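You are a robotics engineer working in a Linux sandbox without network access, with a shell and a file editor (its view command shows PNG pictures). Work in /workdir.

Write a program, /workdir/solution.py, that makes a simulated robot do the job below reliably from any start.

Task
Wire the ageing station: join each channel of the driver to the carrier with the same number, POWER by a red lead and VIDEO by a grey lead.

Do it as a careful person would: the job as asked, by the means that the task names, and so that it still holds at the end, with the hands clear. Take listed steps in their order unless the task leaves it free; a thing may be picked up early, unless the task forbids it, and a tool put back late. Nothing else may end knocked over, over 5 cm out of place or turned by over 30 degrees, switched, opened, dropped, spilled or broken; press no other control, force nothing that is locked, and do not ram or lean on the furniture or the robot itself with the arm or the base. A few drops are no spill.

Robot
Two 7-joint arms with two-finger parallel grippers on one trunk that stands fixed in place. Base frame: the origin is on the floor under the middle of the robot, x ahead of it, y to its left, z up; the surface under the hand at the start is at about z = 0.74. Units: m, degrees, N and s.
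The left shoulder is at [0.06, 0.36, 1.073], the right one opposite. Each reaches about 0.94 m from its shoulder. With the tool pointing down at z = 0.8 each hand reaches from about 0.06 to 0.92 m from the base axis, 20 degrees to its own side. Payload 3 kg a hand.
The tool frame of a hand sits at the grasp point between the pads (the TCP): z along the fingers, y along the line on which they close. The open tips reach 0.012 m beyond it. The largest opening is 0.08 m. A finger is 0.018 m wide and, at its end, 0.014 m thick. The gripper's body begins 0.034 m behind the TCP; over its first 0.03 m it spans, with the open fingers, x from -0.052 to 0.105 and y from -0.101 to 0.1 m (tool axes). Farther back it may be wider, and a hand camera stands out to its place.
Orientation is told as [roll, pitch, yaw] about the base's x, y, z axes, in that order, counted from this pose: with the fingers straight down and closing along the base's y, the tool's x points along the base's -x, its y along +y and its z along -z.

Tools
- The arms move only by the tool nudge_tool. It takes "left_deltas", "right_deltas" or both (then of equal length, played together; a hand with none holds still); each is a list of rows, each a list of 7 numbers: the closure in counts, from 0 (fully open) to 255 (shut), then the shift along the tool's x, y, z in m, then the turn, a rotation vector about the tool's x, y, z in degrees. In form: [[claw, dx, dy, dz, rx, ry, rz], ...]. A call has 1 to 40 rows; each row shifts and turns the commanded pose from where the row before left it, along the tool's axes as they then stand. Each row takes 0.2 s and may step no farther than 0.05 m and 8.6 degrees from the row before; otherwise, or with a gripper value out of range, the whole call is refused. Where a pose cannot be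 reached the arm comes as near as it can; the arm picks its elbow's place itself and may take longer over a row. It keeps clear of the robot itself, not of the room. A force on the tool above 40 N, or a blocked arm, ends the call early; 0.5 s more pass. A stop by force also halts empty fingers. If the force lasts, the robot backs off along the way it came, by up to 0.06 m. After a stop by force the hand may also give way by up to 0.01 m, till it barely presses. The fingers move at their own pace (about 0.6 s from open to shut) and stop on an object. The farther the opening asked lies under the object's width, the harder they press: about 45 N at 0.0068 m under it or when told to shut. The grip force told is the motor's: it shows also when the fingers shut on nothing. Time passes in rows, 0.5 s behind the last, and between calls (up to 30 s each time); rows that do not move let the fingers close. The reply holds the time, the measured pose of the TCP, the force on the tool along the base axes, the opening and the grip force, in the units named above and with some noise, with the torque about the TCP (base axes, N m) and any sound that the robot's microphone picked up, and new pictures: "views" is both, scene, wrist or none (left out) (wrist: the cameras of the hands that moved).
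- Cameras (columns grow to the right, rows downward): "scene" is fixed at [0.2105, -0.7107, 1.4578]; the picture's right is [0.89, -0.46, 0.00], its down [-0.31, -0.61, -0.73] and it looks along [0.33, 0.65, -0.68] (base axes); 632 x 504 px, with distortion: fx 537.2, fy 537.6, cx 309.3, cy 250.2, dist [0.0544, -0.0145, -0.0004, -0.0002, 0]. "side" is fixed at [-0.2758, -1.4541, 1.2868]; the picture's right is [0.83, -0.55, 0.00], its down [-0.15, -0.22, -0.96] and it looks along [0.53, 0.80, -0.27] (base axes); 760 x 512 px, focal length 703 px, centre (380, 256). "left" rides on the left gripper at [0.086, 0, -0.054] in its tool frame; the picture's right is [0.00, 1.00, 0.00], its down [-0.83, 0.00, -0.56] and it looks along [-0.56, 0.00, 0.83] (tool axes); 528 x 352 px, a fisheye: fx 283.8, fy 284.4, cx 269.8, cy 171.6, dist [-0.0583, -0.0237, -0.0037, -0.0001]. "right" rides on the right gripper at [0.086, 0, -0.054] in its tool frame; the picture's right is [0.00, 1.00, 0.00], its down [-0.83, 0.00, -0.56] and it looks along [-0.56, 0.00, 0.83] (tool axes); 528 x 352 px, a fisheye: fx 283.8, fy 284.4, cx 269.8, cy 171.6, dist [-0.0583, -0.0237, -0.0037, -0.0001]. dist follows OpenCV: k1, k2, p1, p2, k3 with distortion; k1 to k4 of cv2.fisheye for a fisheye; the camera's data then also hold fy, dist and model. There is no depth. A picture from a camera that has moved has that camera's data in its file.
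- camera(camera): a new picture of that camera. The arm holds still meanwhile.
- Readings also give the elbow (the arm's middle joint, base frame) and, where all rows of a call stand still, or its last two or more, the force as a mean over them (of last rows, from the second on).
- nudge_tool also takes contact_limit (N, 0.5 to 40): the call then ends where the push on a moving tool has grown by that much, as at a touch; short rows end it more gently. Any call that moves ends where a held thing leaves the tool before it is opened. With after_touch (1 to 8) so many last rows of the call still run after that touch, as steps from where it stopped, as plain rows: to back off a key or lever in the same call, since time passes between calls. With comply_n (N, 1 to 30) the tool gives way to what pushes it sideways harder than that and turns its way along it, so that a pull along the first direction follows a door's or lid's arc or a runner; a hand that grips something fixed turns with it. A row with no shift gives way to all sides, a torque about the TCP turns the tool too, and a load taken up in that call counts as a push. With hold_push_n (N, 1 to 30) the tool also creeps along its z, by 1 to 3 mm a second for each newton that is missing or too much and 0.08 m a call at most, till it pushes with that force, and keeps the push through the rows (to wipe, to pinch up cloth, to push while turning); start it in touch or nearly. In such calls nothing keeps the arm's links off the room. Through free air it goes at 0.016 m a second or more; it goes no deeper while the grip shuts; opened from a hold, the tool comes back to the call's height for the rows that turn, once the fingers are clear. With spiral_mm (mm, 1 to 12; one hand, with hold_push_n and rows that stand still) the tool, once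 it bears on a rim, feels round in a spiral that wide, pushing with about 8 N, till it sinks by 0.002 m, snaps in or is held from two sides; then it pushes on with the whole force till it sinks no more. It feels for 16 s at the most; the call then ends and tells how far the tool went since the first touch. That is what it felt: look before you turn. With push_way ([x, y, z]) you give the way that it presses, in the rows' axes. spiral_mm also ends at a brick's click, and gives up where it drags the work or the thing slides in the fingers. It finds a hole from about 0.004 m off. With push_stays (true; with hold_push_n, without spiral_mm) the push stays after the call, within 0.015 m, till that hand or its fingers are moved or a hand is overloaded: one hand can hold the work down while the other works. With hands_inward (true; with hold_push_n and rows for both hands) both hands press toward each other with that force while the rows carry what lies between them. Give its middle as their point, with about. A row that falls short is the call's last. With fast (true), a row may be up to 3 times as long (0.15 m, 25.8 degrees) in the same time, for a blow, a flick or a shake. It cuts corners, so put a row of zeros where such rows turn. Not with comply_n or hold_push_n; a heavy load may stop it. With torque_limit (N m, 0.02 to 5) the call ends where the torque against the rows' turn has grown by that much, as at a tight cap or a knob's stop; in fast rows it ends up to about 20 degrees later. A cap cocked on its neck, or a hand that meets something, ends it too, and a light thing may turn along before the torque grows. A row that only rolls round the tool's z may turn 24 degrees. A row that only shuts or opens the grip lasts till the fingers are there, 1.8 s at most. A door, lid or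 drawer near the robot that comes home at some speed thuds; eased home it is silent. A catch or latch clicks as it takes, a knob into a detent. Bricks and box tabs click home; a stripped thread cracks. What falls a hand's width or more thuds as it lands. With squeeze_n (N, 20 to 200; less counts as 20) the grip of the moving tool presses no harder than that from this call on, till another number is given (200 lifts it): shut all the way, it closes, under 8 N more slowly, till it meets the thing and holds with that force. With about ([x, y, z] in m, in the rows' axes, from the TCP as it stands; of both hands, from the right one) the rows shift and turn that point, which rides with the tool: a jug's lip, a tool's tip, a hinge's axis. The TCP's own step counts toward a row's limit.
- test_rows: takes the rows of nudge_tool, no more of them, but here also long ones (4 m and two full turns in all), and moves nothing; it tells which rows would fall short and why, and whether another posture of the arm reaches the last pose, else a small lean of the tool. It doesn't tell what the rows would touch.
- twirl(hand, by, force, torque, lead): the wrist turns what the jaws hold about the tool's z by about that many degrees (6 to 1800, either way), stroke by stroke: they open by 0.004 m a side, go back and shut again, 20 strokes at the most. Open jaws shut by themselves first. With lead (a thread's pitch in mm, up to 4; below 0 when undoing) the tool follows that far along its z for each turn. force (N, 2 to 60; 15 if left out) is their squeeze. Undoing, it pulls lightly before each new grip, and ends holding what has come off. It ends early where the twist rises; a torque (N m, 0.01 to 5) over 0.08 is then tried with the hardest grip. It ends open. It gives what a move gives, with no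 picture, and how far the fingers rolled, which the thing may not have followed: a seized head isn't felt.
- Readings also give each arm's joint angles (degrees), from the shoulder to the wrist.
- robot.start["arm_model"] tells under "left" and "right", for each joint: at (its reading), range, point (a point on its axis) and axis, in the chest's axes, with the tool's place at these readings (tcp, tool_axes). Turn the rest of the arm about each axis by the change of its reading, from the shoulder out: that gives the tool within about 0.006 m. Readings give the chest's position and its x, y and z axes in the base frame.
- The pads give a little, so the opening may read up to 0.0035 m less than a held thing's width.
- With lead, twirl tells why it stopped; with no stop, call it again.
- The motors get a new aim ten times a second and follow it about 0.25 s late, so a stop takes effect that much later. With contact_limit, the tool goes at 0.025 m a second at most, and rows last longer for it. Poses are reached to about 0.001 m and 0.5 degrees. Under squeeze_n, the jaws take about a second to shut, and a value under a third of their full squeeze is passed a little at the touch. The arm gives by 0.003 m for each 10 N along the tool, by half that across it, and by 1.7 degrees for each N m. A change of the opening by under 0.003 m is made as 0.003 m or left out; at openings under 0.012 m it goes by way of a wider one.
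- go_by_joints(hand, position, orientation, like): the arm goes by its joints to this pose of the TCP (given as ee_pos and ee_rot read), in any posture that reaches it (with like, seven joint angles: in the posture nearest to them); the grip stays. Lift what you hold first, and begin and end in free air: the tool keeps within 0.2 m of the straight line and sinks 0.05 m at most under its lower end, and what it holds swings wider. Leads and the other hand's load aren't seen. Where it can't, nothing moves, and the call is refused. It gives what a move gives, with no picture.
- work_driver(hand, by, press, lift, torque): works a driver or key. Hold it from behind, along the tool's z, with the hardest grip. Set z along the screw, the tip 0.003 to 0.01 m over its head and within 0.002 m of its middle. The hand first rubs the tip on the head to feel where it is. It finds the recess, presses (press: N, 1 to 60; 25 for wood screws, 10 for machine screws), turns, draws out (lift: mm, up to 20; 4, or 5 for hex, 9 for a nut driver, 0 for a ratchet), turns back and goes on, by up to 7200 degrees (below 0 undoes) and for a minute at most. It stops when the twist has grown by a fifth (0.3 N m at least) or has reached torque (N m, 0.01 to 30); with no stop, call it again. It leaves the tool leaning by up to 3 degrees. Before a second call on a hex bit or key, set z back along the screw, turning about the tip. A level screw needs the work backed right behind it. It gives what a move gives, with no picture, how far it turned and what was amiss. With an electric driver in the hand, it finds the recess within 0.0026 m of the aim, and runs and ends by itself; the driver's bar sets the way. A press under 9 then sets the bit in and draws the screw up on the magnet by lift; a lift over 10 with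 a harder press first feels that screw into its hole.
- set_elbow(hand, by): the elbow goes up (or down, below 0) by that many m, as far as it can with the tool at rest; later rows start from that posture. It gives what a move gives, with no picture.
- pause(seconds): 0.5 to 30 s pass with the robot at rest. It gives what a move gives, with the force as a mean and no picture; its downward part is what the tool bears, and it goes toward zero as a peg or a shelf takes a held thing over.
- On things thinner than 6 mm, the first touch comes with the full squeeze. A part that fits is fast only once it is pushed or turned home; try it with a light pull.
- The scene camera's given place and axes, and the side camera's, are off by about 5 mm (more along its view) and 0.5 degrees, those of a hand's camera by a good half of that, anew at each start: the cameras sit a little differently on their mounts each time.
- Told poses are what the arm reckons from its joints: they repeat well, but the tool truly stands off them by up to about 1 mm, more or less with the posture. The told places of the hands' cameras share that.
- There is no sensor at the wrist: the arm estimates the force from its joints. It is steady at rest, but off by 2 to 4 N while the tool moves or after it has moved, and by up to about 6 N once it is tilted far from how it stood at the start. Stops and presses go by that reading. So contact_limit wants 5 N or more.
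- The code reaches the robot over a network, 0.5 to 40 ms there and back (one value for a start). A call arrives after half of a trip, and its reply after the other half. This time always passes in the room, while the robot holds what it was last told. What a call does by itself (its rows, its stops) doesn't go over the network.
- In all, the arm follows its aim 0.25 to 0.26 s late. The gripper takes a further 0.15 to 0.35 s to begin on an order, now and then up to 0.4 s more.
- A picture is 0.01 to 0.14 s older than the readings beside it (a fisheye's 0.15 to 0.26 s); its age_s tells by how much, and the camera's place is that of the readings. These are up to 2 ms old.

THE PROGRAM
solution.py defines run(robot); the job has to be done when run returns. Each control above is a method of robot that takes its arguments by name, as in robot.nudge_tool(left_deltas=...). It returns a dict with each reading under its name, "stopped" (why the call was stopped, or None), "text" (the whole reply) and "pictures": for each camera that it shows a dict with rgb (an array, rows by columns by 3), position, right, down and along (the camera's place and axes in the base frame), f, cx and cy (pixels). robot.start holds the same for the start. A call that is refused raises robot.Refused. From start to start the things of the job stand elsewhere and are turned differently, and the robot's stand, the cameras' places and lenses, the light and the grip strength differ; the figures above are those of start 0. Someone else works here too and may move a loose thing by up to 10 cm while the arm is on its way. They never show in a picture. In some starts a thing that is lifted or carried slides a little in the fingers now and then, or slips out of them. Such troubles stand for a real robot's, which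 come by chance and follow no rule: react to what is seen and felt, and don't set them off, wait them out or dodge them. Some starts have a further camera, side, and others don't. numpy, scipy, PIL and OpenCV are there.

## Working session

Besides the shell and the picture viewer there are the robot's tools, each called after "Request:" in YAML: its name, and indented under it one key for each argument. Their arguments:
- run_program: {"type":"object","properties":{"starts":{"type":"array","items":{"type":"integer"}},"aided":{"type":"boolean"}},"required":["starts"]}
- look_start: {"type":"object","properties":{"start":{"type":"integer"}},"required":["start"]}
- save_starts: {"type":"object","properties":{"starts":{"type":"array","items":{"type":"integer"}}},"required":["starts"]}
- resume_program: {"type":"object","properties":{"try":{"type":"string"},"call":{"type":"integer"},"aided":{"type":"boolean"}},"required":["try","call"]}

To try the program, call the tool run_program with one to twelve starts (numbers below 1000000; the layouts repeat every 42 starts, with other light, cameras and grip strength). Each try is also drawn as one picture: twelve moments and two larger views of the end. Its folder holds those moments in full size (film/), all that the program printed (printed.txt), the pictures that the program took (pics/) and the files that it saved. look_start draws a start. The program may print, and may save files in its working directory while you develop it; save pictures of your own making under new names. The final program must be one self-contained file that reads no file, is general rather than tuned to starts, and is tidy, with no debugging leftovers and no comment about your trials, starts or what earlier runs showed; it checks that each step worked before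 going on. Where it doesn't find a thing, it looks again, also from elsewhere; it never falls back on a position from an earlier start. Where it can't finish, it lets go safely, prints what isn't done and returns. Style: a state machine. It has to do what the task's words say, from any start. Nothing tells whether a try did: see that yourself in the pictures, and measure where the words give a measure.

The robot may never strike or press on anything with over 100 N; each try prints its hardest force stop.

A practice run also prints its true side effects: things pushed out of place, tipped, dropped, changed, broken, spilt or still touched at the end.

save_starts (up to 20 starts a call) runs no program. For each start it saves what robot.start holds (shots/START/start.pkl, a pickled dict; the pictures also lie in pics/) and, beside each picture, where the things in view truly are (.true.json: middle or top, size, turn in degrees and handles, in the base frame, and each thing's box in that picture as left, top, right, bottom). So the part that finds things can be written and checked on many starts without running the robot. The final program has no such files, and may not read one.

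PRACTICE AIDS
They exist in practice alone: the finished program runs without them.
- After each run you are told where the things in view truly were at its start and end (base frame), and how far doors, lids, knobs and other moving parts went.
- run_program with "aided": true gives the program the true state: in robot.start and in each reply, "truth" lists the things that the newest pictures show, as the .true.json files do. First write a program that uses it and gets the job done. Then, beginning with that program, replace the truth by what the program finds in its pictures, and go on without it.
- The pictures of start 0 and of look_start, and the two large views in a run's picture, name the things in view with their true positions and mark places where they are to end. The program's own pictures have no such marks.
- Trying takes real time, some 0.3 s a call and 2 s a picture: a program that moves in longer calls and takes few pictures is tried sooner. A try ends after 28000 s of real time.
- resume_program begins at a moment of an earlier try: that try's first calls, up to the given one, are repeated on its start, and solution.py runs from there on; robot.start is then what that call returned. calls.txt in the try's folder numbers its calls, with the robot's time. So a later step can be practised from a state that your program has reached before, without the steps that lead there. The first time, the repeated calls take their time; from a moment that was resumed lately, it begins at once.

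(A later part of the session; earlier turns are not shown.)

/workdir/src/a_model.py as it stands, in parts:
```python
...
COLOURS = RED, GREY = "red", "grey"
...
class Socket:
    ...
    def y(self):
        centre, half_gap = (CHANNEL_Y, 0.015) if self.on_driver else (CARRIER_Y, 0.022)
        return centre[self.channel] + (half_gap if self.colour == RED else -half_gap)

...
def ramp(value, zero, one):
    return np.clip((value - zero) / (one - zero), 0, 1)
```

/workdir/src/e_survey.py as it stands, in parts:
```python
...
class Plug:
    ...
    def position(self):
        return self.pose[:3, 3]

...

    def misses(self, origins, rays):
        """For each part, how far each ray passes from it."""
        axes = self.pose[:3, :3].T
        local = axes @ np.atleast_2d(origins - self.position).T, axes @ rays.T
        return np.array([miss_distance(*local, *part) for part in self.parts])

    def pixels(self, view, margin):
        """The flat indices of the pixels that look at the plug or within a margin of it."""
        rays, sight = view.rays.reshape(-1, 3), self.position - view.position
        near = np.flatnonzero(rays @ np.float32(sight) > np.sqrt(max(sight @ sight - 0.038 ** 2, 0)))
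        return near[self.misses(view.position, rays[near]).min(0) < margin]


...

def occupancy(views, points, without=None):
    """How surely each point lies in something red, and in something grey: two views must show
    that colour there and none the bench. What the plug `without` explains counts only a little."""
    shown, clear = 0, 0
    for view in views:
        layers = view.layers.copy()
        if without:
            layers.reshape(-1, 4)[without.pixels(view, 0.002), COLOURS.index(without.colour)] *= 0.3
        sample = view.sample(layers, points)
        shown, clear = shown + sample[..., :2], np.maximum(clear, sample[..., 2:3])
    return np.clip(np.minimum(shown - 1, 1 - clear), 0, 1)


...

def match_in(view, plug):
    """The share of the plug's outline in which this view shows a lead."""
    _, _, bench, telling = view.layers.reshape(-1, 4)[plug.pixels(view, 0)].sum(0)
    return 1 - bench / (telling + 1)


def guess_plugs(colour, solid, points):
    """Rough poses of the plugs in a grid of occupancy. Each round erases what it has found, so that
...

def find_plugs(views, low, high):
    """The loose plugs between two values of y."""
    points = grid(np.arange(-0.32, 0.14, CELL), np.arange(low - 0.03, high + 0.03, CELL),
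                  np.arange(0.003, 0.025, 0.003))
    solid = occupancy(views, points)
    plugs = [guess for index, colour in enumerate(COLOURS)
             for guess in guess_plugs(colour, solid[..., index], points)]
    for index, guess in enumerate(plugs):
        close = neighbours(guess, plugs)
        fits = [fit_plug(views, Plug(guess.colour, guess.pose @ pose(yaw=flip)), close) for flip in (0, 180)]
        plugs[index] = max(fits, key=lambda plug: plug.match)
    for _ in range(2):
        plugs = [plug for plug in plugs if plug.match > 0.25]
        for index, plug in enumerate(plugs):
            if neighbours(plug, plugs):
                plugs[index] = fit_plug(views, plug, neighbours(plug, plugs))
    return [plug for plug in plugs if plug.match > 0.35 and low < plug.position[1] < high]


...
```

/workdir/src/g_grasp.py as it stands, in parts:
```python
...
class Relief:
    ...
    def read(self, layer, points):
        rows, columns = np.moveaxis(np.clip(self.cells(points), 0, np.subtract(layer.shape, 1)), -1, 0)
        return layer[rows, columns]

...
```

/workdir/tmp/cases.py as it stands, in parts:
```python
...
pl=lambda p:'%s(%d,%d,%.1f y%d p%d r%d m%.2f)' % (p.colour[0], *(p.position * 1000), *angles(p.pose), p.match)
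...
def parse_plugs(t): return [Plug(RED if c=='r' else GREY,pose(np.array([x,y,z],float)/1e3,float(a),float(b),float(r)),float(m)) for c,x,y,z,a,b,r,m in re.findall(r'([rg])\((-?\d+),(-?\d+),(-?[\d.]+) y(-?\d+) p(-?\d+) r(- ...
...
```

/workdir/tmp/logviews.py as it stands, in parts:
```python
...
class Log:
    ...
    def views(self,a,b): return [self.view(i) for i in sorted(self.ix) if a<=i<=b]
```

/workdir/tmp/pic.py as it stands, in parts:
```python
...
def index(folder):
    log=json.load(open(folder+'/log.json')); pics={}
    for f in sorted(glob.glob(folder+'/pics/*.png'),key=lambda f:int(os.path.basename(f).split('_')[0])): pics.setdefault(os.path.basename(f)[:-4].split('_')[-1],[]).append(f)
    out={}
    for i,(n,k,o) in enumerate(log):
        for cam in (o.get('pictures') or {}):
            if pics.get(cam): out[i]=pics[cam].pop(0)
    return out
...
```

View /workdir/tmp/m.png

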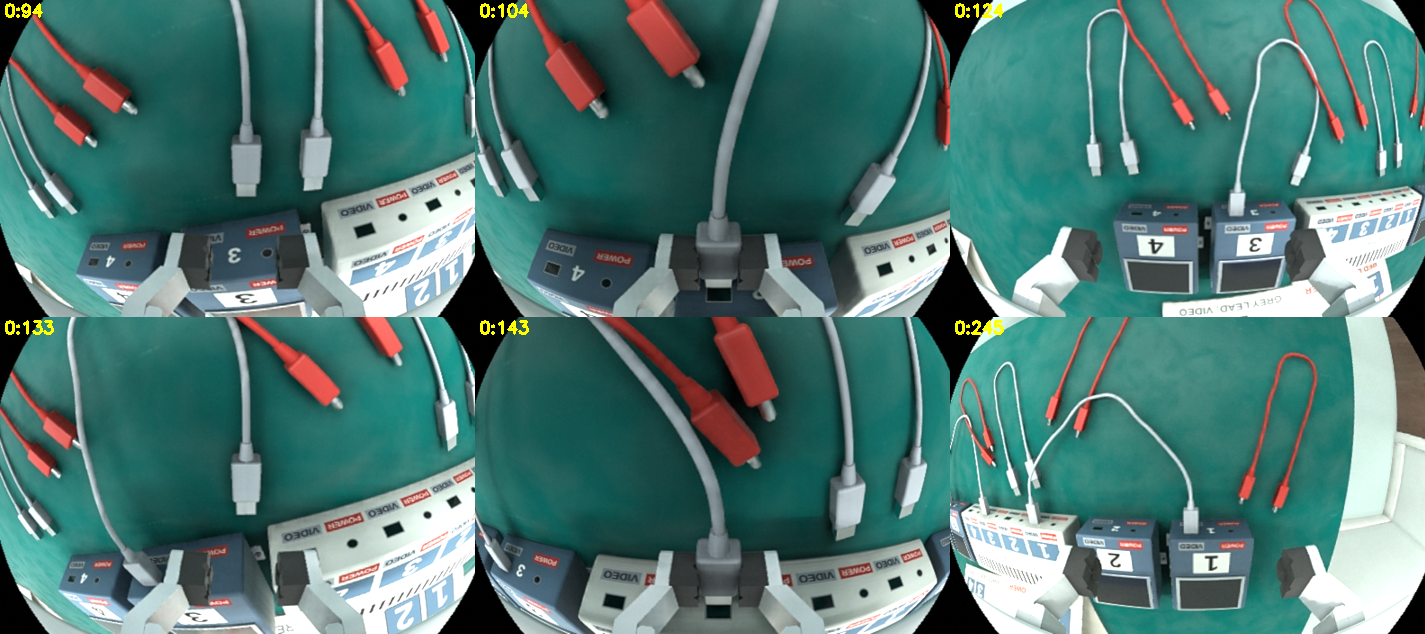

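```bash
cd /workdir; cp -r src tmp/src_014; python - <<'E'
import re
p='src/e_survey.py'; s=open(p).read()
s=s.replace('''def occupancy(views, points, without=None):
    """How surely each point lies in something red, and in something grey: two views must show
    that colour there and none the bench. What the plug `without` explains counts only a little."""
    shown, clear = 0, 0
    for view in views:
        layers = view.layers.copy()
        if without:
            layers.reshape(-1, 4)[without.pixels(view, 0.002), COLOURS.index(without.colour)] *= 0.3
        sample = view.sample(layers, points)
        shown, clear = shown + sample[..., :2], np.maximum(clear, sample[..., 2:3])
    return np.clip(np.minimum(shown - 1, 1 - clear), 0, 1)
''','''def occupancy(views, points, explained=()):
    """How surely each point lies in something red, and in something grey: two views must show that
    colour there and none the bench. What is explained by the given plugs counts only a little. High
    up, where little can hide a thing, the other colour counts against it."""
    shown, clear, denied = 0, 0, 0
    for view in views:
        layers = np.dstack([view.layers[..., :3], view.layers[..., 1::-1]])
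        for plug in explained:
            layers.reshape(-1, 5)[plug.pixels(view, 0.002), COLOURS.index(plug.colour)] *= 0.3
        sample = view.sample(layers, points)
        shown, denied = shown + sample[..., :2], denied + sample[..., 3:]
        clear = np.maximum(clear, sample[..., 2:3])
    shown -= 0.4 * denied * ramp(points[..., 2:], 0.012, 0.02)
    return np.clip(np.minimum(shown - 1, 1 - clear), 0, 1)
''')
s=s.replace('''def match_in(view, plug):
    """The share of the plug's outline in which this view shows a lead."""
    _, _, bench, telling = view.layers.reshape(-1, 4)[plug.pixels(view, 0)].sum(0)
    return 1 - bench / (telling + 1)
''','''def shares(views, plug):
    """The shares of the plug's outline in which the views show its own colour and the bench."""
    *colours, bench, telling = sum(view.layers.reshape(-1, 4)[plug.pixels(view, 0)].sum(0) for view in views)
    return colours[COLOURS.index(plug.colour)] / (telling + 1), bench / (telling + 1)
''')
s=s.replace('''def find_plugs(views, low, high):
    """The loose plugs between two values of y."""''','''def find_plugs(views, low, high, expected=()):
    """The loose plugs between two values of y. Those that are expected are also found half hidden."""''')
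s=s.replace('''             for guess in guess_plugs(colour, solid[..., index], points)]
''','''             for guess in guess_plugs(colour, solid[..., index], points)]
    plugs += [plug for plug in expected if low < plug.position[1] < high
              and not plug.is_among(plugs, 0.011) and shares(views, plug)[1] < 0.3]
''')
s=s.replace('''    def misses(self, origins, rays):''','''    def is_among(self, plugs, tolerance=0.007):
        return any(plug.colour == self.colour and np.linalg.norm(plug.position - self.position) < tolerance
                   for plug in plugs)

    def misses(self, origins, rays):''')
open(p,'w').write(s)
E
cat > tmp/t14.py <<'E'
exec(open('/workdir/tmp/cases.py').read())
for run in sys.argv[1:]:
    L=Log('/workdir/runs/'+run,globals()); loose=[]; nseat={RED:0,GREY:0}; rows=[]
    for l in L.notes:
        m=re.match(r'(\d+)-(\d+) t\d+ cpu\d+ (\w+): (.*)',l)
        if not m: continue
        a,b,name,t=int(m[1]),int(m[2]),m[3],m[4]
        if name in('choose','approach') and parse_plugs(t): target=parse_plugs(t)[0]
        if name=='release': nseat[target.colour]+=1; loose=[p for p in loose if not p.is_among([target],0.01)]
        if name=='survey' or (name=='overview' and not loose):
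            vs=L.views(a,b); y=target.position[1] if name=='survey' else 0; lo,hi=(y-0.2,y+0.2) if name=='survey' else (-0.5,0.5)
            found=find_plugs(vs,lo,hi,loose)
            for p in found: p.own=shares(vs,p)[0]; p.known=p.is_among(loose,0.01) or not loose
            loose=found+[o for o in loose if not lo+0.03<o.position[1]<hi-0.03 and not o.is_among(found,0.03)]
            for c in COLOURS:
                ps=sorted([p for p in loose if p.colour==c],key=lambda p:-(p.match+p.own+0.4*p.known)); n=8-nseat[c]
                if len(ps)!=n: print(run,a,c,len(ps),'of',n,' '.join('%s o%.2f k%d'%(pl(p),p.own,p.known) for p in ps[max(min(n,len(ps))-2,0):]))
                loose=[p for p in loose if p not in ps[n:]]
            rows+=[(p.match,p.own,p.known) for p in found if p in loose]
    r=np.array(rows); print(run,'kept: match',np.percentile(r[:,0],[0,5,50]).round(2),'own',np.percentile(r[:,1],[0,5,50]).round(2),'new',r[r[:,2]==0][:,:2].min(0).round(2) if (r[:,2]==0).any() else '')
E
(timeout 560 python tmp/t14.py 014_start0 014_start1 014_start2 014_start7 > tmp/o1.txt 2>&1 &  timeout 560 python tmp/t14.py 014_start3 014_start5 014_start4 014_start11 > tmp/o2.txt 2>&1; wait); cat tmp/o1.txt tmp/o2.txt | sed 's/ p-*[0-9]* r-*[0-9]*//g'
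```

```text
014_start0 237 red 9 of 8 r(-126,150,6.1 y-24 m0.80) o0.69 k1 r(-30,389,6.4 y-15 m0.71) o0.78 k1 r(-87,-41,8.2 y44 m0.74) o0.83 k0
014_start0 278 red 9 of 8 r(-126,150,6.0 y-24 m0.80) o0.69 k1 r(-30,389,6.4 y-15 m0.71) o0.78 k1 r(-87,-41,8.4 y44 m0.74) o0.82 k0
014_start0 299 red 9 of 8 r(-30,389,6.4 y-15 m0.71) o0.78 k1 r(-87,-40,8.5 y44 m0.74) o0.82 k0 r(-153,225,6.4 y-11 m0.76) o0.79 k0
014_start0 336 red 8 of 7 r(-109,-272,6.3 y30 m0.73) o0.78 k1 r(-141,223,6.9 y58 m0.79) o0.83 k0 r(-87,-40,8.5 y44 m0.74) o0.82 k0
014_start0 384 red 8 of 7 r(-30,389,6.3 y-15 m0.72) o0.79 k1 r(-109,-272,6.3 y30 m0.73) o0.78 k1 r(-87,-41,8.0 y44 m0.74) o0.83 k0
014_start0 458 red 6 of 5 r(-30,389,6.3 y-15 m0.72) o0.79 k1 r(-87,-41,7.1 y45 m0.73) o0.78 k0 r(-115,-75,10.0 y-130 m0.45) o0.40 k0
014_start0 499 red 6 of 5 r(-43,344,6.6 y-15 m0.73) o0.80 k1 r(-30,389,6.3 y-15 m0.72) o0.79 k1 r(-116,-75,9.2 y-130 m0.47) o0.38 k0
014_start0 kept: match [0.4  0.58 0.72] own [0.62 0.78 0.82] new [0.4  0.62]
014_start1 kept: match [0.42 0.57 0.72] own [0.52 0.7  0.86] new [0.76 0.82]
014_start2 kept: match [0.5  0.56 0.71] own [0.58 0.69 0.81] new [0.74 0.79]
014_start7 193 grey 6 of 7 g(-134,-170,7.3 y10 m0.63) o0.82 k1 g(-185,-340,8.1 y-10 m0.59) o0.86 k1
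014_start7 kept: match [0.54 0.6  0.73] own [0.42 0.68 0.81] new [0.73 0.7 ]
014_start3 kept: match [0.56 0.64 0.73] own [0.5  0.73 0.86] new [0.56 0.63]
014_start5 250 red 7 of 6 r(-212,334,6.3 y15 m0.74) o0.81 k1 r(-128,143,6.7 y13 m0.72) o0.80 k1 r(-157,89,4.3 y-166 m0.70) o0.41 k0
014_start5 291 red 7 of 6 r(-212,334,6.3 y15 m0.74) o0.81 k1 r(-128,143,7.1 y13 m0.72) o0.80 k1 r(-157,89,4.5 y-167 m0.71) o0.42 k0
014_start5 481 red 5 of 4 r(-128,143,7.5 y12 m0.74) o0.81 k1 r(-212,334,6.3 y15 m0.74) o0.81 k1 r(-158,88,4.1 y-167 m0.67) o0.41 k0
014_start5 744 grey 1 of 2 g(-54,158,9.1 y42 m0.60) o0.84 k1
014_start5 kept: match [0.49 0.57 0.71] own [0.63 0.79 0.82] new [0.68 0.8 ]
014_start4 231 grey 5 of 6 g(-95,-342,7.5 y-17 m0.60) o0.84 k1 g(-109,-386,8.0 y-16 m0.59) o0.84 k1
014_start4 kept: match [0.54 0.59 0.72] own [0.58 0.75 0.83] new [0.69 0.75]
014_start11 508 grey 3 of 4 g(-58,110,7.6 y-12 m0.65) o0.81 k1 g(-164,240,7.3 y23 m0.55) o0.83 k1
014_start11 kept: match [0.44 0.57 0.72] own [0.54 0.61 0.82] new [0.74 0.8 ]
```

```bash
cd /workdir && ls -la . src tmp | head -120 && wc -l src/*.py
```

```text
.:
total 100
drwxr-xr-x  8 agent agent  4096 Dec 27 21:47 .
drwxr-xr-x 22 root  root   4096 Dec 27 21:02 ..
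-rw-r--r--  1 agent agent    33 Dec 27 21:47 build.sh
drwxr-xr-x  2 agent agent  4096 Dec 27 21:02 pics
drwxr-xr-x 29 agent agent  4096 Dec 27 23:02 runs
drwxr-xr-x 44 agent agent  4096 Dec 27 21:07 shots
-rw-r--r--  1 agent agent 63368 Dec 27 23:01 solution.py
drwxr-xr-x  2 agent agent  4096 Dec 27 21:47 src
drwxr-xr-x  3 agent agent  4096 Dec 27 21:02 start0
drwxr-xr-x  3 agent agent  4096 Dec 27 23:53 tmp

src:
total 92
drwxr-xr-x 2 agent agent  4096 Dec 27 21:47 .
drwxr-xr-x 8 agent agent  4096 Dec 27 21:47 ..
-rw-r--r-- 1 agent agent  5009 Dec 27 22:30 a_model.py
-rw-r--r-- 1 agent agent  4958 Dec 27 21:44 b_view.py
-rw-r--r-- 1 agent agent  5409 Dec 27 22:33 c_hand.py
-rw-r--r-- 1 agent agent  4835 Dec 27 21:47 d_rig.py
-rw-r--r-- 1 agent agent  8878 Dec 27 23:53 e_survey.py
-rw-r--r-- 1 agent agent  3039 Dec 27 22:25 f_cord.py
-rw-r--r-- 1 agent agent 13840 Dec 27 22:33 g_grasp.py
-rw-r--r-- 1 agent agent 14263 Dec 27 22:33 h_job.py
-rw-r--r-- 1 agent agent  3896 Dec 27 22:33 z_dev.py

tmp:
total 65556
drwxr-xr-x 3 agent agent     4096 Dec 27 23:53 .
drwxr-xr-x 8 agent agent     4096 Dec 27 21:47 ..
-rw-r--r-- 1 agent agent     3307 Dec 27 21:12 ba.py
-rw-r--r-- 1 agent agent      667 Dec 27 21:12 ba0.pkl
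-rw-r--r-- 1 agent agent     1881 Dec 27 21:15 base.py
-rwxr-xr-x 1 agent agent      466 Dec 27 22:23 brief.sh
-rw-r--r-- 1 agent agent      685 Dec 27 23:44 calls.py
-rw-r--r-- 1 agent agent     1720 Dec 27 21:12 cam.py
-rw-r--r-- 1 agent agent     2655 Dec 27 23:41 cases.py
-rw-r--r-- 1 agent agent     2060 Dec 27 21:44 dev.py
-rw-r--r-- 1 agent agent      683 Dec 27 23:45 forces.py
-rw-r--r-- 1 agent agent      717 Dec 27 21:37 getviews.py
-rw-r--r-- 1 agent agent      754 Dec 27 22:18 ins.py
-rw-r--r-- 1 agent agent    32075 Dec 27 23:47 layouts.pkl
-rw-r--r-- 1 agent agent      753 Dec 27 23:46 layouts.py
-rw-r--r-- 1 agent agent     1441 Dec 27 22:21 logviews.py
-rw-r--r-- 1 agent agent    38791 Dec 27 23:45 loops.pkl
-rw-r--r-- 1 agent agent  1365497 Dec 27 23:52 m.png
-rw-r--r-- 1 agent agent   191554 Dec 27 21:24 m2.png
-rw-r--r-- 1 agent agent  2794971 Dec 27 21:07 m3.png
-rw-r--r-- 1 agent agent      616 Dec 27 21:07 mont.py
-rw-r--r-- 1 agent agent      960 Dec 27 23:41 multi.py
-rw-r--r-- 1 agent agent     1491 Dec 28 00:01 o1.txt
-rw-r--r-- 1 agent agent     1059 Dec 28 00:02 o2.txt
-rw-r--r-- 1 agent agent      592 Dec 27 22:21 pairs.py
-rw-r--r-- 1 agent agent     1375 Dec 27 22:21 pic.py
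-rw-r--r-- 1 agent agent     1176 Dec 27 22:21 replay.py
-rw-r--r-- 1 agent agent     1212 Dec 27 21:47 s.py
-rw-r--r-- 1 agent agent      810 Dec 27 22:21 slide.py
drwxr-xr-x 2 agent agent     4096 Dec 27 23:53 src_014
-rw-r--r-- 1 agent agent      683 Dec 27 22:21 t1.py
-rw-r--r-- 1 agent agent     1089 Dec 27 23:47 t10.py
-rw-r--r-- 1 agent agent      606 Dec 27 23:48 t11.py
-rw-r--r-- 1 agent agent      606 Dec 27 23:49 t12.py
-rw-r--r-- 1 agent agent     1211 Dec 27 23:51 t13.py
-rw-r--r-- 1 agent agent     1579 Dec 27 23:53 t14.py
-rw-r--r-- 1 agent agent      929 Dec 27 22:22 t2.py
-rw-r--r-- 1 agent agent      654 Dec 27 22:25 t3.py
-rw-r--r-- 1 agent agent      407 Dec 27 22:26 t4.py
-rw-r--r-- 1 agent agent     2494 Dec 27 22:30 t5.py
-rw-r--r-- 1 agent agent      681 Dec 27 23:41 t6.py
-rw-r--r-- 1 agent agent     1271 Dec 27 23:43 t7.py
-rw-r--r-- 1 agent agent      721 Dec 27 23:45 t8.py
-rw-r--r-- 1 agent agent      848 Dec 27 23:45 t9.py
-rw-r--r-- 1 agent agent      928 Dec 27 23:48 v1.py
-rw-r--r-- 1 agent agent 62531827 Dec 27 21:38 views.pkl
  141 src/a_model.py
  106 src/b_view.py
  118 src/c_hand.py
  102 src/d_rig.py
  183 src/e_survey.py
   62 src/f_cord.py
  272 src/g_grasp.py
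  329 src/h_job.py
   58 src/z_dev.py
 1371 total
```

```bash
cd /workdir && cat src/a_model.py src/b_view.py src/c_hand.py
```

```text
"""Wire the ageing station: driver channel n to carrier n, POWER in red and VIDEO in grey.

The hand cameras find the row of boxes and are calibrated on its sockets. After that all
geometry is in the rig frame: its origin lies on the bench under the middle of the driver's
front, x runs into the sockets, y to the left and z up. Lengths are in m, angles in degrees.
"""
import functools
import itertools
from dataclasses import dataclass, replace

import cv2
import numpy as np
from scipy import ndimage, optimize
from scipy.spatial.transform import Rotation

# ---------------------------------------------------------------- the things of the job

COLOURS = RED, GREY = "red", "grey"
BENCH_HEIGHT = 0.74
SOCKET_HEIGHT = 0.036
BOX_HEIGHT, BOX_DEPTH = 0.054, 0.11
SCREEN_HEIGHT, SCREEN_SETBACK = 0.058, 0.05
DRIVER_HALF_WIDTH, CARRIER_HALF_WIDTH = 0.126, 0.046
CARRIER_Y = (0.302, 0.192, -0.192, -0.302)
CHANNEL_Y = (0.09, 0.03, -0.03, -0.09)

# A plug's frame sits in the middle of its body, with x toward the tip.
BODY_HALF = {RED: np.array([0.014, 0.006, 0.006]), GREY: np.array([0.014, 0.008, 0.006])}
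TIP_HALF = {RED: np.array([0.00475, 0.00275, 0.00275]), GREY: np.array([0.006, 0.00625, 0.004])}
BOOT_END = 0.024
SEATED_X = -0.014
CORD_LENGTH, CORD_RADIUS = 0.33, 0.002
CELL = 0.001


@dataclass(frozen=True)
class Socket:
    channel: int
    colour: str
    on_driver: bool

    @property
    def y(self):
        centre, half_gap = (CHANNEL_Y, 0.015) if self.on_driver else (CARRIER_Y, 0.022)
        return centre[self.channel] + (half_gap if self.colour == RED else -half_gap)

    @property
    def mate(self):
        return Socket(self.channel, self.colour, not self.on_driver)

    def __str__(self):
        box = "driver channel" if self.on_driver else "carrier"
        return f"{box} {self.channel + 1} {'POWER' if self.colour == RED else 'VIDEO'}"


SOCKETS = [Socket(*key) for key in itertools.product(range(4), (RED, GREY), (True, False))]
LINKS = [socket for socket in SOCKETS if socket.on_driver]
BOXES = ([((0, -DRIVER_HALF_WIDTH, 0), (BOX_DEPTH, DRIVER_HALF_WIDTH, BOX_HEIGHT))]
         + [((setback, y - CARRIER_HALF_WIDTH, 0), (BOX_DEPTH, y + CARRIER_HALF_WIDTH, top))
            for y in CARRIER_Y
            for setback, top in ((0, BOX_HEIGHT), (SCREEN_SETBACK, SCREEN_HEIGHT))])

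# ---------------------------------------------------------------- the robot

FULL_OPENING = 0.08
FINGER_REACH, FINGER_HALF_WIDTH, FINGER_THICKNESS = 0.012, 0.009, 0.014
CAMERA_IN_TOOL = np.array([0.086, 0.0, -0.054])
CAMERA_LEAN = 34.0
CAMERA_BOX = (0.075, -0.016, -0.07), (0.1, 0.016, -0.047)
WRIST_BEHIND_TCP, WRIST_REACH = 0.207, 0.785
FINGERS_DOWN = np.diag([-1.0, 1.0, -1.0, 1.0])


def gripper_boxes(opening):
    """The two pads, the fingers above them, the palm and the camera, in the tool frame."""
    boxes = []
    for half, inner, outer, top, bottom in ((FINGER_HALF_WIDTH, 0, FINGER_THICKNESS, -0.005, FINGER_REACH),
                                            (0.0105, 0.003, 0.021, -0.015, -0.005),
                                            (0.0105, 0.003, 0.027, -0.034, -0.013)):
        for side in (1, -1):
            low, high = sorted(side * (opening / 2 + np.array([inner, outer])))
            boxes.append(((-half, low, top), (half, high, bottom)))
    return boxes + [((-0.016, -0.101, -0.06), (0.016, 0.101, -0.034)),
                    ((-0.022, -0.101, -0.06), (0.022, 0.101, -0.042)),
                    ((-0.052, -0.03, -0.07), (-0.028, 0.03, -0.043))]


# ---------------------------------------------------------------- geometry

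def pose(position=(0, 0, 0), yaw=0.0, pitch=0.0, roll=0.0):
    matrix = np.eye(4)
    matrix[:3, :3] = Rotation.from_euler("xyz", [roll, pitch, yaw], degrees=True).as_matrix()
    matrix[:3, 3] = position
    return matrix


def tool_pose(position=(0, 0, 0), yaw=0.0, pitch=0.0, roll=0.0):
    return pose(position, yaw, pitch, roll) @ FINGERS_DOWN


def angles(matrix):
    """Yaw, pitch and roll of a pose."""
    return Rotation.from_matrix(matrix[:3, :3]).as_euler("xyz", degrees=True)[::-1]


def shifted(matrix, by):
    moved = matrix.copy()
    moved[:3, 3] += by
    return moved


def at_height(matrix, z):
    return shifted(matrix, (0, 0, z - matrix[2, 3]))


def apply(matrix, points):
    return np.asarray(points) @ matrix[:3, :3].T + matrix[:3, 3]


def separation(a, b):
    """Distance and angle between two poses."""
    turn = Rotation.from_matrix(a[:3, :3].T @ b[:3, :3]).magnitude()
    return np.linalg.norm(a[:3, 3] - b[:3, 3]), np.degrees(turn)


def span(low, high, step):
    return np.linspace(low, high, round((high - low) / step) + 1)


def grid(*axes):
    """All points with a coordinate from each axis; axes of one value are dropped."""
    return np.squeeze(np.stack(np.meshgrid(*axes, indexing="ij"), -1))


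def corners(low, high):
    return np.array(list(itertools.product(*zip(low, high))), float)


def ramp(value, zero, one):
    return np.clip((value - zero) / (one - zero), 0, 1)


# ---------------------------------------------------------------- pictures

@functools.lru_cache(maxsize=4)
def fisheye_rays(shape, fx, fy, cx, cy, dist):
    """The unit ray of each pixel, in the camera's axes."""
    rows, columns = np.indices(shape)
    x, y = (columns - cx) / fx, (rows - cy) / fy
    radius = np.hypot(x, y) + 1e-9
    table = np.linspace(0, 1.3, 400)
    angle = np.interp(radius, table * np.polyval([*dist[::-1], 1], table ** 2), table)
    scale = np.sin(angle) / radius
    return np.stack([x * scale, y * scale, np.cos(angle)], -1).astype(np.float32)


def disc(radius):
    return cv2.getStructuringElement(cv2.MORPH_ELLIPSE, (2 * radius + 1, 2 * radius + 1))


class View:
    """A hand camera's picture, with the camera's pose in the rig frame."""

    FIELD = 0.95

    def __init__(self, picture, hand):
        self.rgb = picture["rgb"].astype(np.float32)
        self.focal = np.array([picture["f"], picture["fy"]])
        self.centre = np.array([picture["cx"], picture["cy"]])
        self.dist = tuple(picture["dist"])
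        self.told = np.eye(4)
        axes = np.transpose([picture["right"], picture["down"], picture["along"]])
        self.told[:3, :3] = Rotation.from_matrix(axes).as_matrix()
        self.told[:3, 3] = picture["position"]
        self.opening = hand.opening
        self.tool = hand.pose
        self.place(hand.frame, hand.mount)

    def place(self, frame, mount):
        self.pose = np.linalg.inv(frame) @ self.told @ mount
        self.position = self.pose[:3, 3]

    def project(self, points):
        """Column and row of each point; far outside the picture if the lens doesn't see it."""
        local = (np.asarray(points) - self.position) @ self.pose[:3, :3]
        radius = np.hypot(local[..., 0], local[..., 1]) + 1e-9
        angle = np.arctan2(radius, local[..., 2])
        scale = angle * np.polyval([*self.dist[::-1], 1], angle ** 2) / radius
        pixels = local[..., :2] * scale[..., None] * self.focal + self.centre
        return np.where(angle[..., None] < self.FIELD, pixels, -1e3)

    @staticmethod
    def read(image, pixels):
        flat = pixels.reshape(-1, 2).astype(np.float32)
        block = np.resize(flat, (len(flat) // 1024 + 1, 1024, 2))
        values = cv2.remap(image, block, None, cv2.INTER_LINEAR)
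        values = values.reshape(-1, *image.shape[2:])[:len(flat)]
        return values.reshape(pixels.shape[:-1] + image.shape[2:])

    def sample(self, image, points):
        return self.read(image, self.project(points))

    def shows(self, points):
        pixels = self.project(points)
        return np.all((pixels >= 0) & (pixels <= np.subtract(self.rgb.shape[1::-1], 1)))

    def rays(self):
        local = fisheye_rays(self.rgb.shape[:2], *self.focal, *self.centre, self.dist)
        return local @ self.pose[:3, :3].T.astype(np.float32)

    def covered_by(self, boxes, frame=np.eye(4), margin=0.002):
        """The pixels that look at any of these boxes, each given by two corners in a frame."""
        slopes = 1 / (np.moveaxis(self.rays @ np.float32(frame[:3, :3]), -1, 0).copy() + 1e-7)
        origin = apply(np.linalg.inv(frame), self.position)
        covered = False
        for low, high in boxes:
            first = np.float32(low - origin - margin)[:, None, None] * slopes
            second = np.float32(high - origin + margin)[:, None, None] * slopes
            enter, leave = np.minimum(first, second).max(0), np.maximum(first, second).min(0)
            covered = covered | ((enter < leave) & (leave > 0))
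        return covered

    def warmth(self):
        """About -0.45 on the green bench, 0 on grey and 0.45 on red."""
        smooth = cv2.GaussianBlur(self.rgb, (0, 0), 0.5)
        return (smooth[..., 0] - smooth[..., 1]) / (smooth[..., 0] + smooth[..., 1] + 2)


    def layers(self):
        """How surely each pixel shows a red lead, a grey lead and the bare bench, and whether it
        tells at all: the boxes, the gripper and the floor beyond the bench don't."""
        hidden = (self.covered_by(BOXES) | self.covered_by(gripper_boxes(self.opening), self.tool)
                  | (self.rays @ self.pose[:3, 2] < np.cos(self.FIELD)))
        red, solid = ramp(self.warmth, 0.05, 0.3), ramp(self.warmth, -0.27, -0.08)
        floor = cv2.morphologyEx(np.uint8((solid > 0.5) | hidden), cv2.MORPH_OPEN, disc(24))
        telling = ~hidden & ~cv2.dilate(floor & ~hidden, disc(2)).astype(bool)
        bench_light = np.median(self.rgb[telling & (solid < 0.5), 0])
        solid = solid * ramp(self.rgb[..., 0], bench_light, 2 * bench_light)
        grey = np.minimum(solid, 1 - cv2.dilate(red, disc(2)))
        return np.float32(np.dstack([red, grey, 1 - solid, telling]) * telling[..., None])

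    def soft_layers(self):
        return cv2.GaussianBlur(self.layers, (0, 0), 1.0)

# ---------------------------------------------------------------- the hands

class Hand:
    """One arm. It takes and tells poses in the rig frame, as its own camera has measured it."""

    def __init__(self, robot, name):
        self.robot, self.name = robot, name
        self.side = 1 if name == "left" else -1
        self.frame = pose((0, 0, BENCH_HEIGHT))
        self.mount = np.eye(4)
        self.carrier_offsets = np.zeros((4, 3))
        self.note(robot.start)
        self.base_aim = self.base_pose
        self.claw = self.counts(self.opening)
        chest = np.array(robot.start["chest position"])
        self.shoulder = chest + robot.start["arm_model"][name]["point"][1]
        self.home = tool_pose(self.shoulder + (0.36, 0.16 * self.side, -0.02))

    @staticmethod
    def counts(opening):
        return int(np.clip(round(255 * (1 - opening / FULL_OPENING)), 0, 255))

    def note(self, reply):
        roll, pitch, yaw = reply[f"{self.name}_ee_rot"]
        self.base_pose = tool_pose(reply[f"{self.name}_ee_pos"], yaw, pitch, roll)
        self.force = np.array(reply[f"{self.name}_wrist_force"]) @ self.frame[:3, :3]
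        self.opening = reply[f"{self.name}_gripper_width"]
        self.snapped = "snap" in reply["text"]

    @property
    def pose(self):
        return np.linalg.inv(self.frame) @ self.base_pose

    @property
    def aim(self):
        return np.linalg.inv(self.frame) @ self.base_aim

    def socket_position(self, socket):
        offset = 0 if socket.on_driver else self.carrier_offsets[socket.channel]
        return np.array([0, socket.y, SOCKET_HEIGHT]) + offset

    def spare_reach(self, tool):
        """How much farther the arm could stretch at this pose of the tool."""
        wrist = apply(self.frame @ tool, (0, 0, -WRIST_BEHIND_TCP))
        return WRIST_REACH - np.linalg.norm(wrist - self.shoulder)

    def move(self, *waypoints, step=0.04, turn=8.0, opening=None, rest=0, **options):
        """Go through the waypoints in straight lines. Tells whether nothing stopped the hand."""
        if opening is not None:
            self.claw = self.counts(opening)
        path = [self.base_aim]
        for waypoint in waypoints:
            start, goal = path[-1], self.frame @ waypoint
            distance, angle = separation(start, goal)
            count = int(np.ceil(max(distance / step, angle / turn, 1e-6) - 1e-9))
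            spin = Rotation.from_matrix(start[:3, :3].T @ goal[:3, :3]).as_rotvec()
            for share in np.arange(1, count + 1) / count:
                between = shifted(start, share * (goal - start)[:3, 3])
                between[:3, :3] = start[:3, :3] @ Rotation.from_rotvec(share * spin).as_matrix()
                path.append(between)
        path += path[-1:] * rest
        return all(self.play(path[i:i + 41], options) for i in range(0, len(path) - 1, 40))

    def play(self, path, options):
        rows = []
        for before, after in zip(path, path[1:]):
            delta = np.linalg.inv(before) @ after
            spin = Rotation.from_matrix(delta[:3, :3]).as_rotvec(degrees=True)
            rows.append([self.claw, *map(float, delta[:3, 3]), *map(float, spin)])
        reply = self.robot.nudge_tool(**{f"{self.name}_deltas": rows}, **options)
        self.note(reply)
        self.base_aim = self.base_pose if reply["stopped"] else path[-1]
        return not reply["stopped"]

    def trim(self):
        """Count the next move from where the hand is, so that it makes up for the arm's error."""
        self.base_aim = self.base_pose

    def travel(self, *waypoints, tolerance=0.003, **options):
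        """Move through free air and make sure that the hand has arrived."""
        for _ in range(3):
            if not self.move(*waypoints, **options):
                return False
            distance, angle = separation(self.pose, waypoints[-1])
            if distance < tolerance and angle < 1.5:
                return True
            self.trim()
            waypoints = waypoints[-1:]
        return False

    def fly(self, goal, **options):
        """Go to a pose by a way that stays above the boxes and the leads."""
        height = max(0.11, min(self.aim[2, 3], goal[2, 3]))
        way = [at_height(end, height) for end in (self.aim, goal) if end[2, 3] < height]
        return self.travel(*way, goal, **options)

    def park(self):
        if separation(self.base_pose, self.home)[0] > 0.01:
            self.fly(np.linalg.inv(self.frame) @ self.home, tolerance=0.01)

    def look(self):
        """A picture, once the arm has been still for longer than the picture is old."""
        self.note(self.robot.pause(seconds=0.6))
        return View(self.robot.camera(camera=self.name)["pictures"][self.name], self)

    def look_at(self, target, distance, tilt, lead=0.0, yaw=0.0, roll=0.0):
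        """Look at a point along a line tilted from the vertical, with the camera's axis a further
        `lead` ahead. Where the arm is too short for that, the line is tilted more."""
        for tilt in np.arange(tilt, 66, 3.0):
            sight = pose(yaw=yaw, pitch=-tilt)[:3, 2]
            goal = tool_pose(target + distance * sight, yaw, CAMERA_LEAN - tilt - lead, roll)
            goal = goal @ pose(-CAMERA_IN_TOOL)
            if self.spare_reach(goal) > 0:
                self.fly(goal, opening=FULL_OPENING)
                return self.look()
        return None
```

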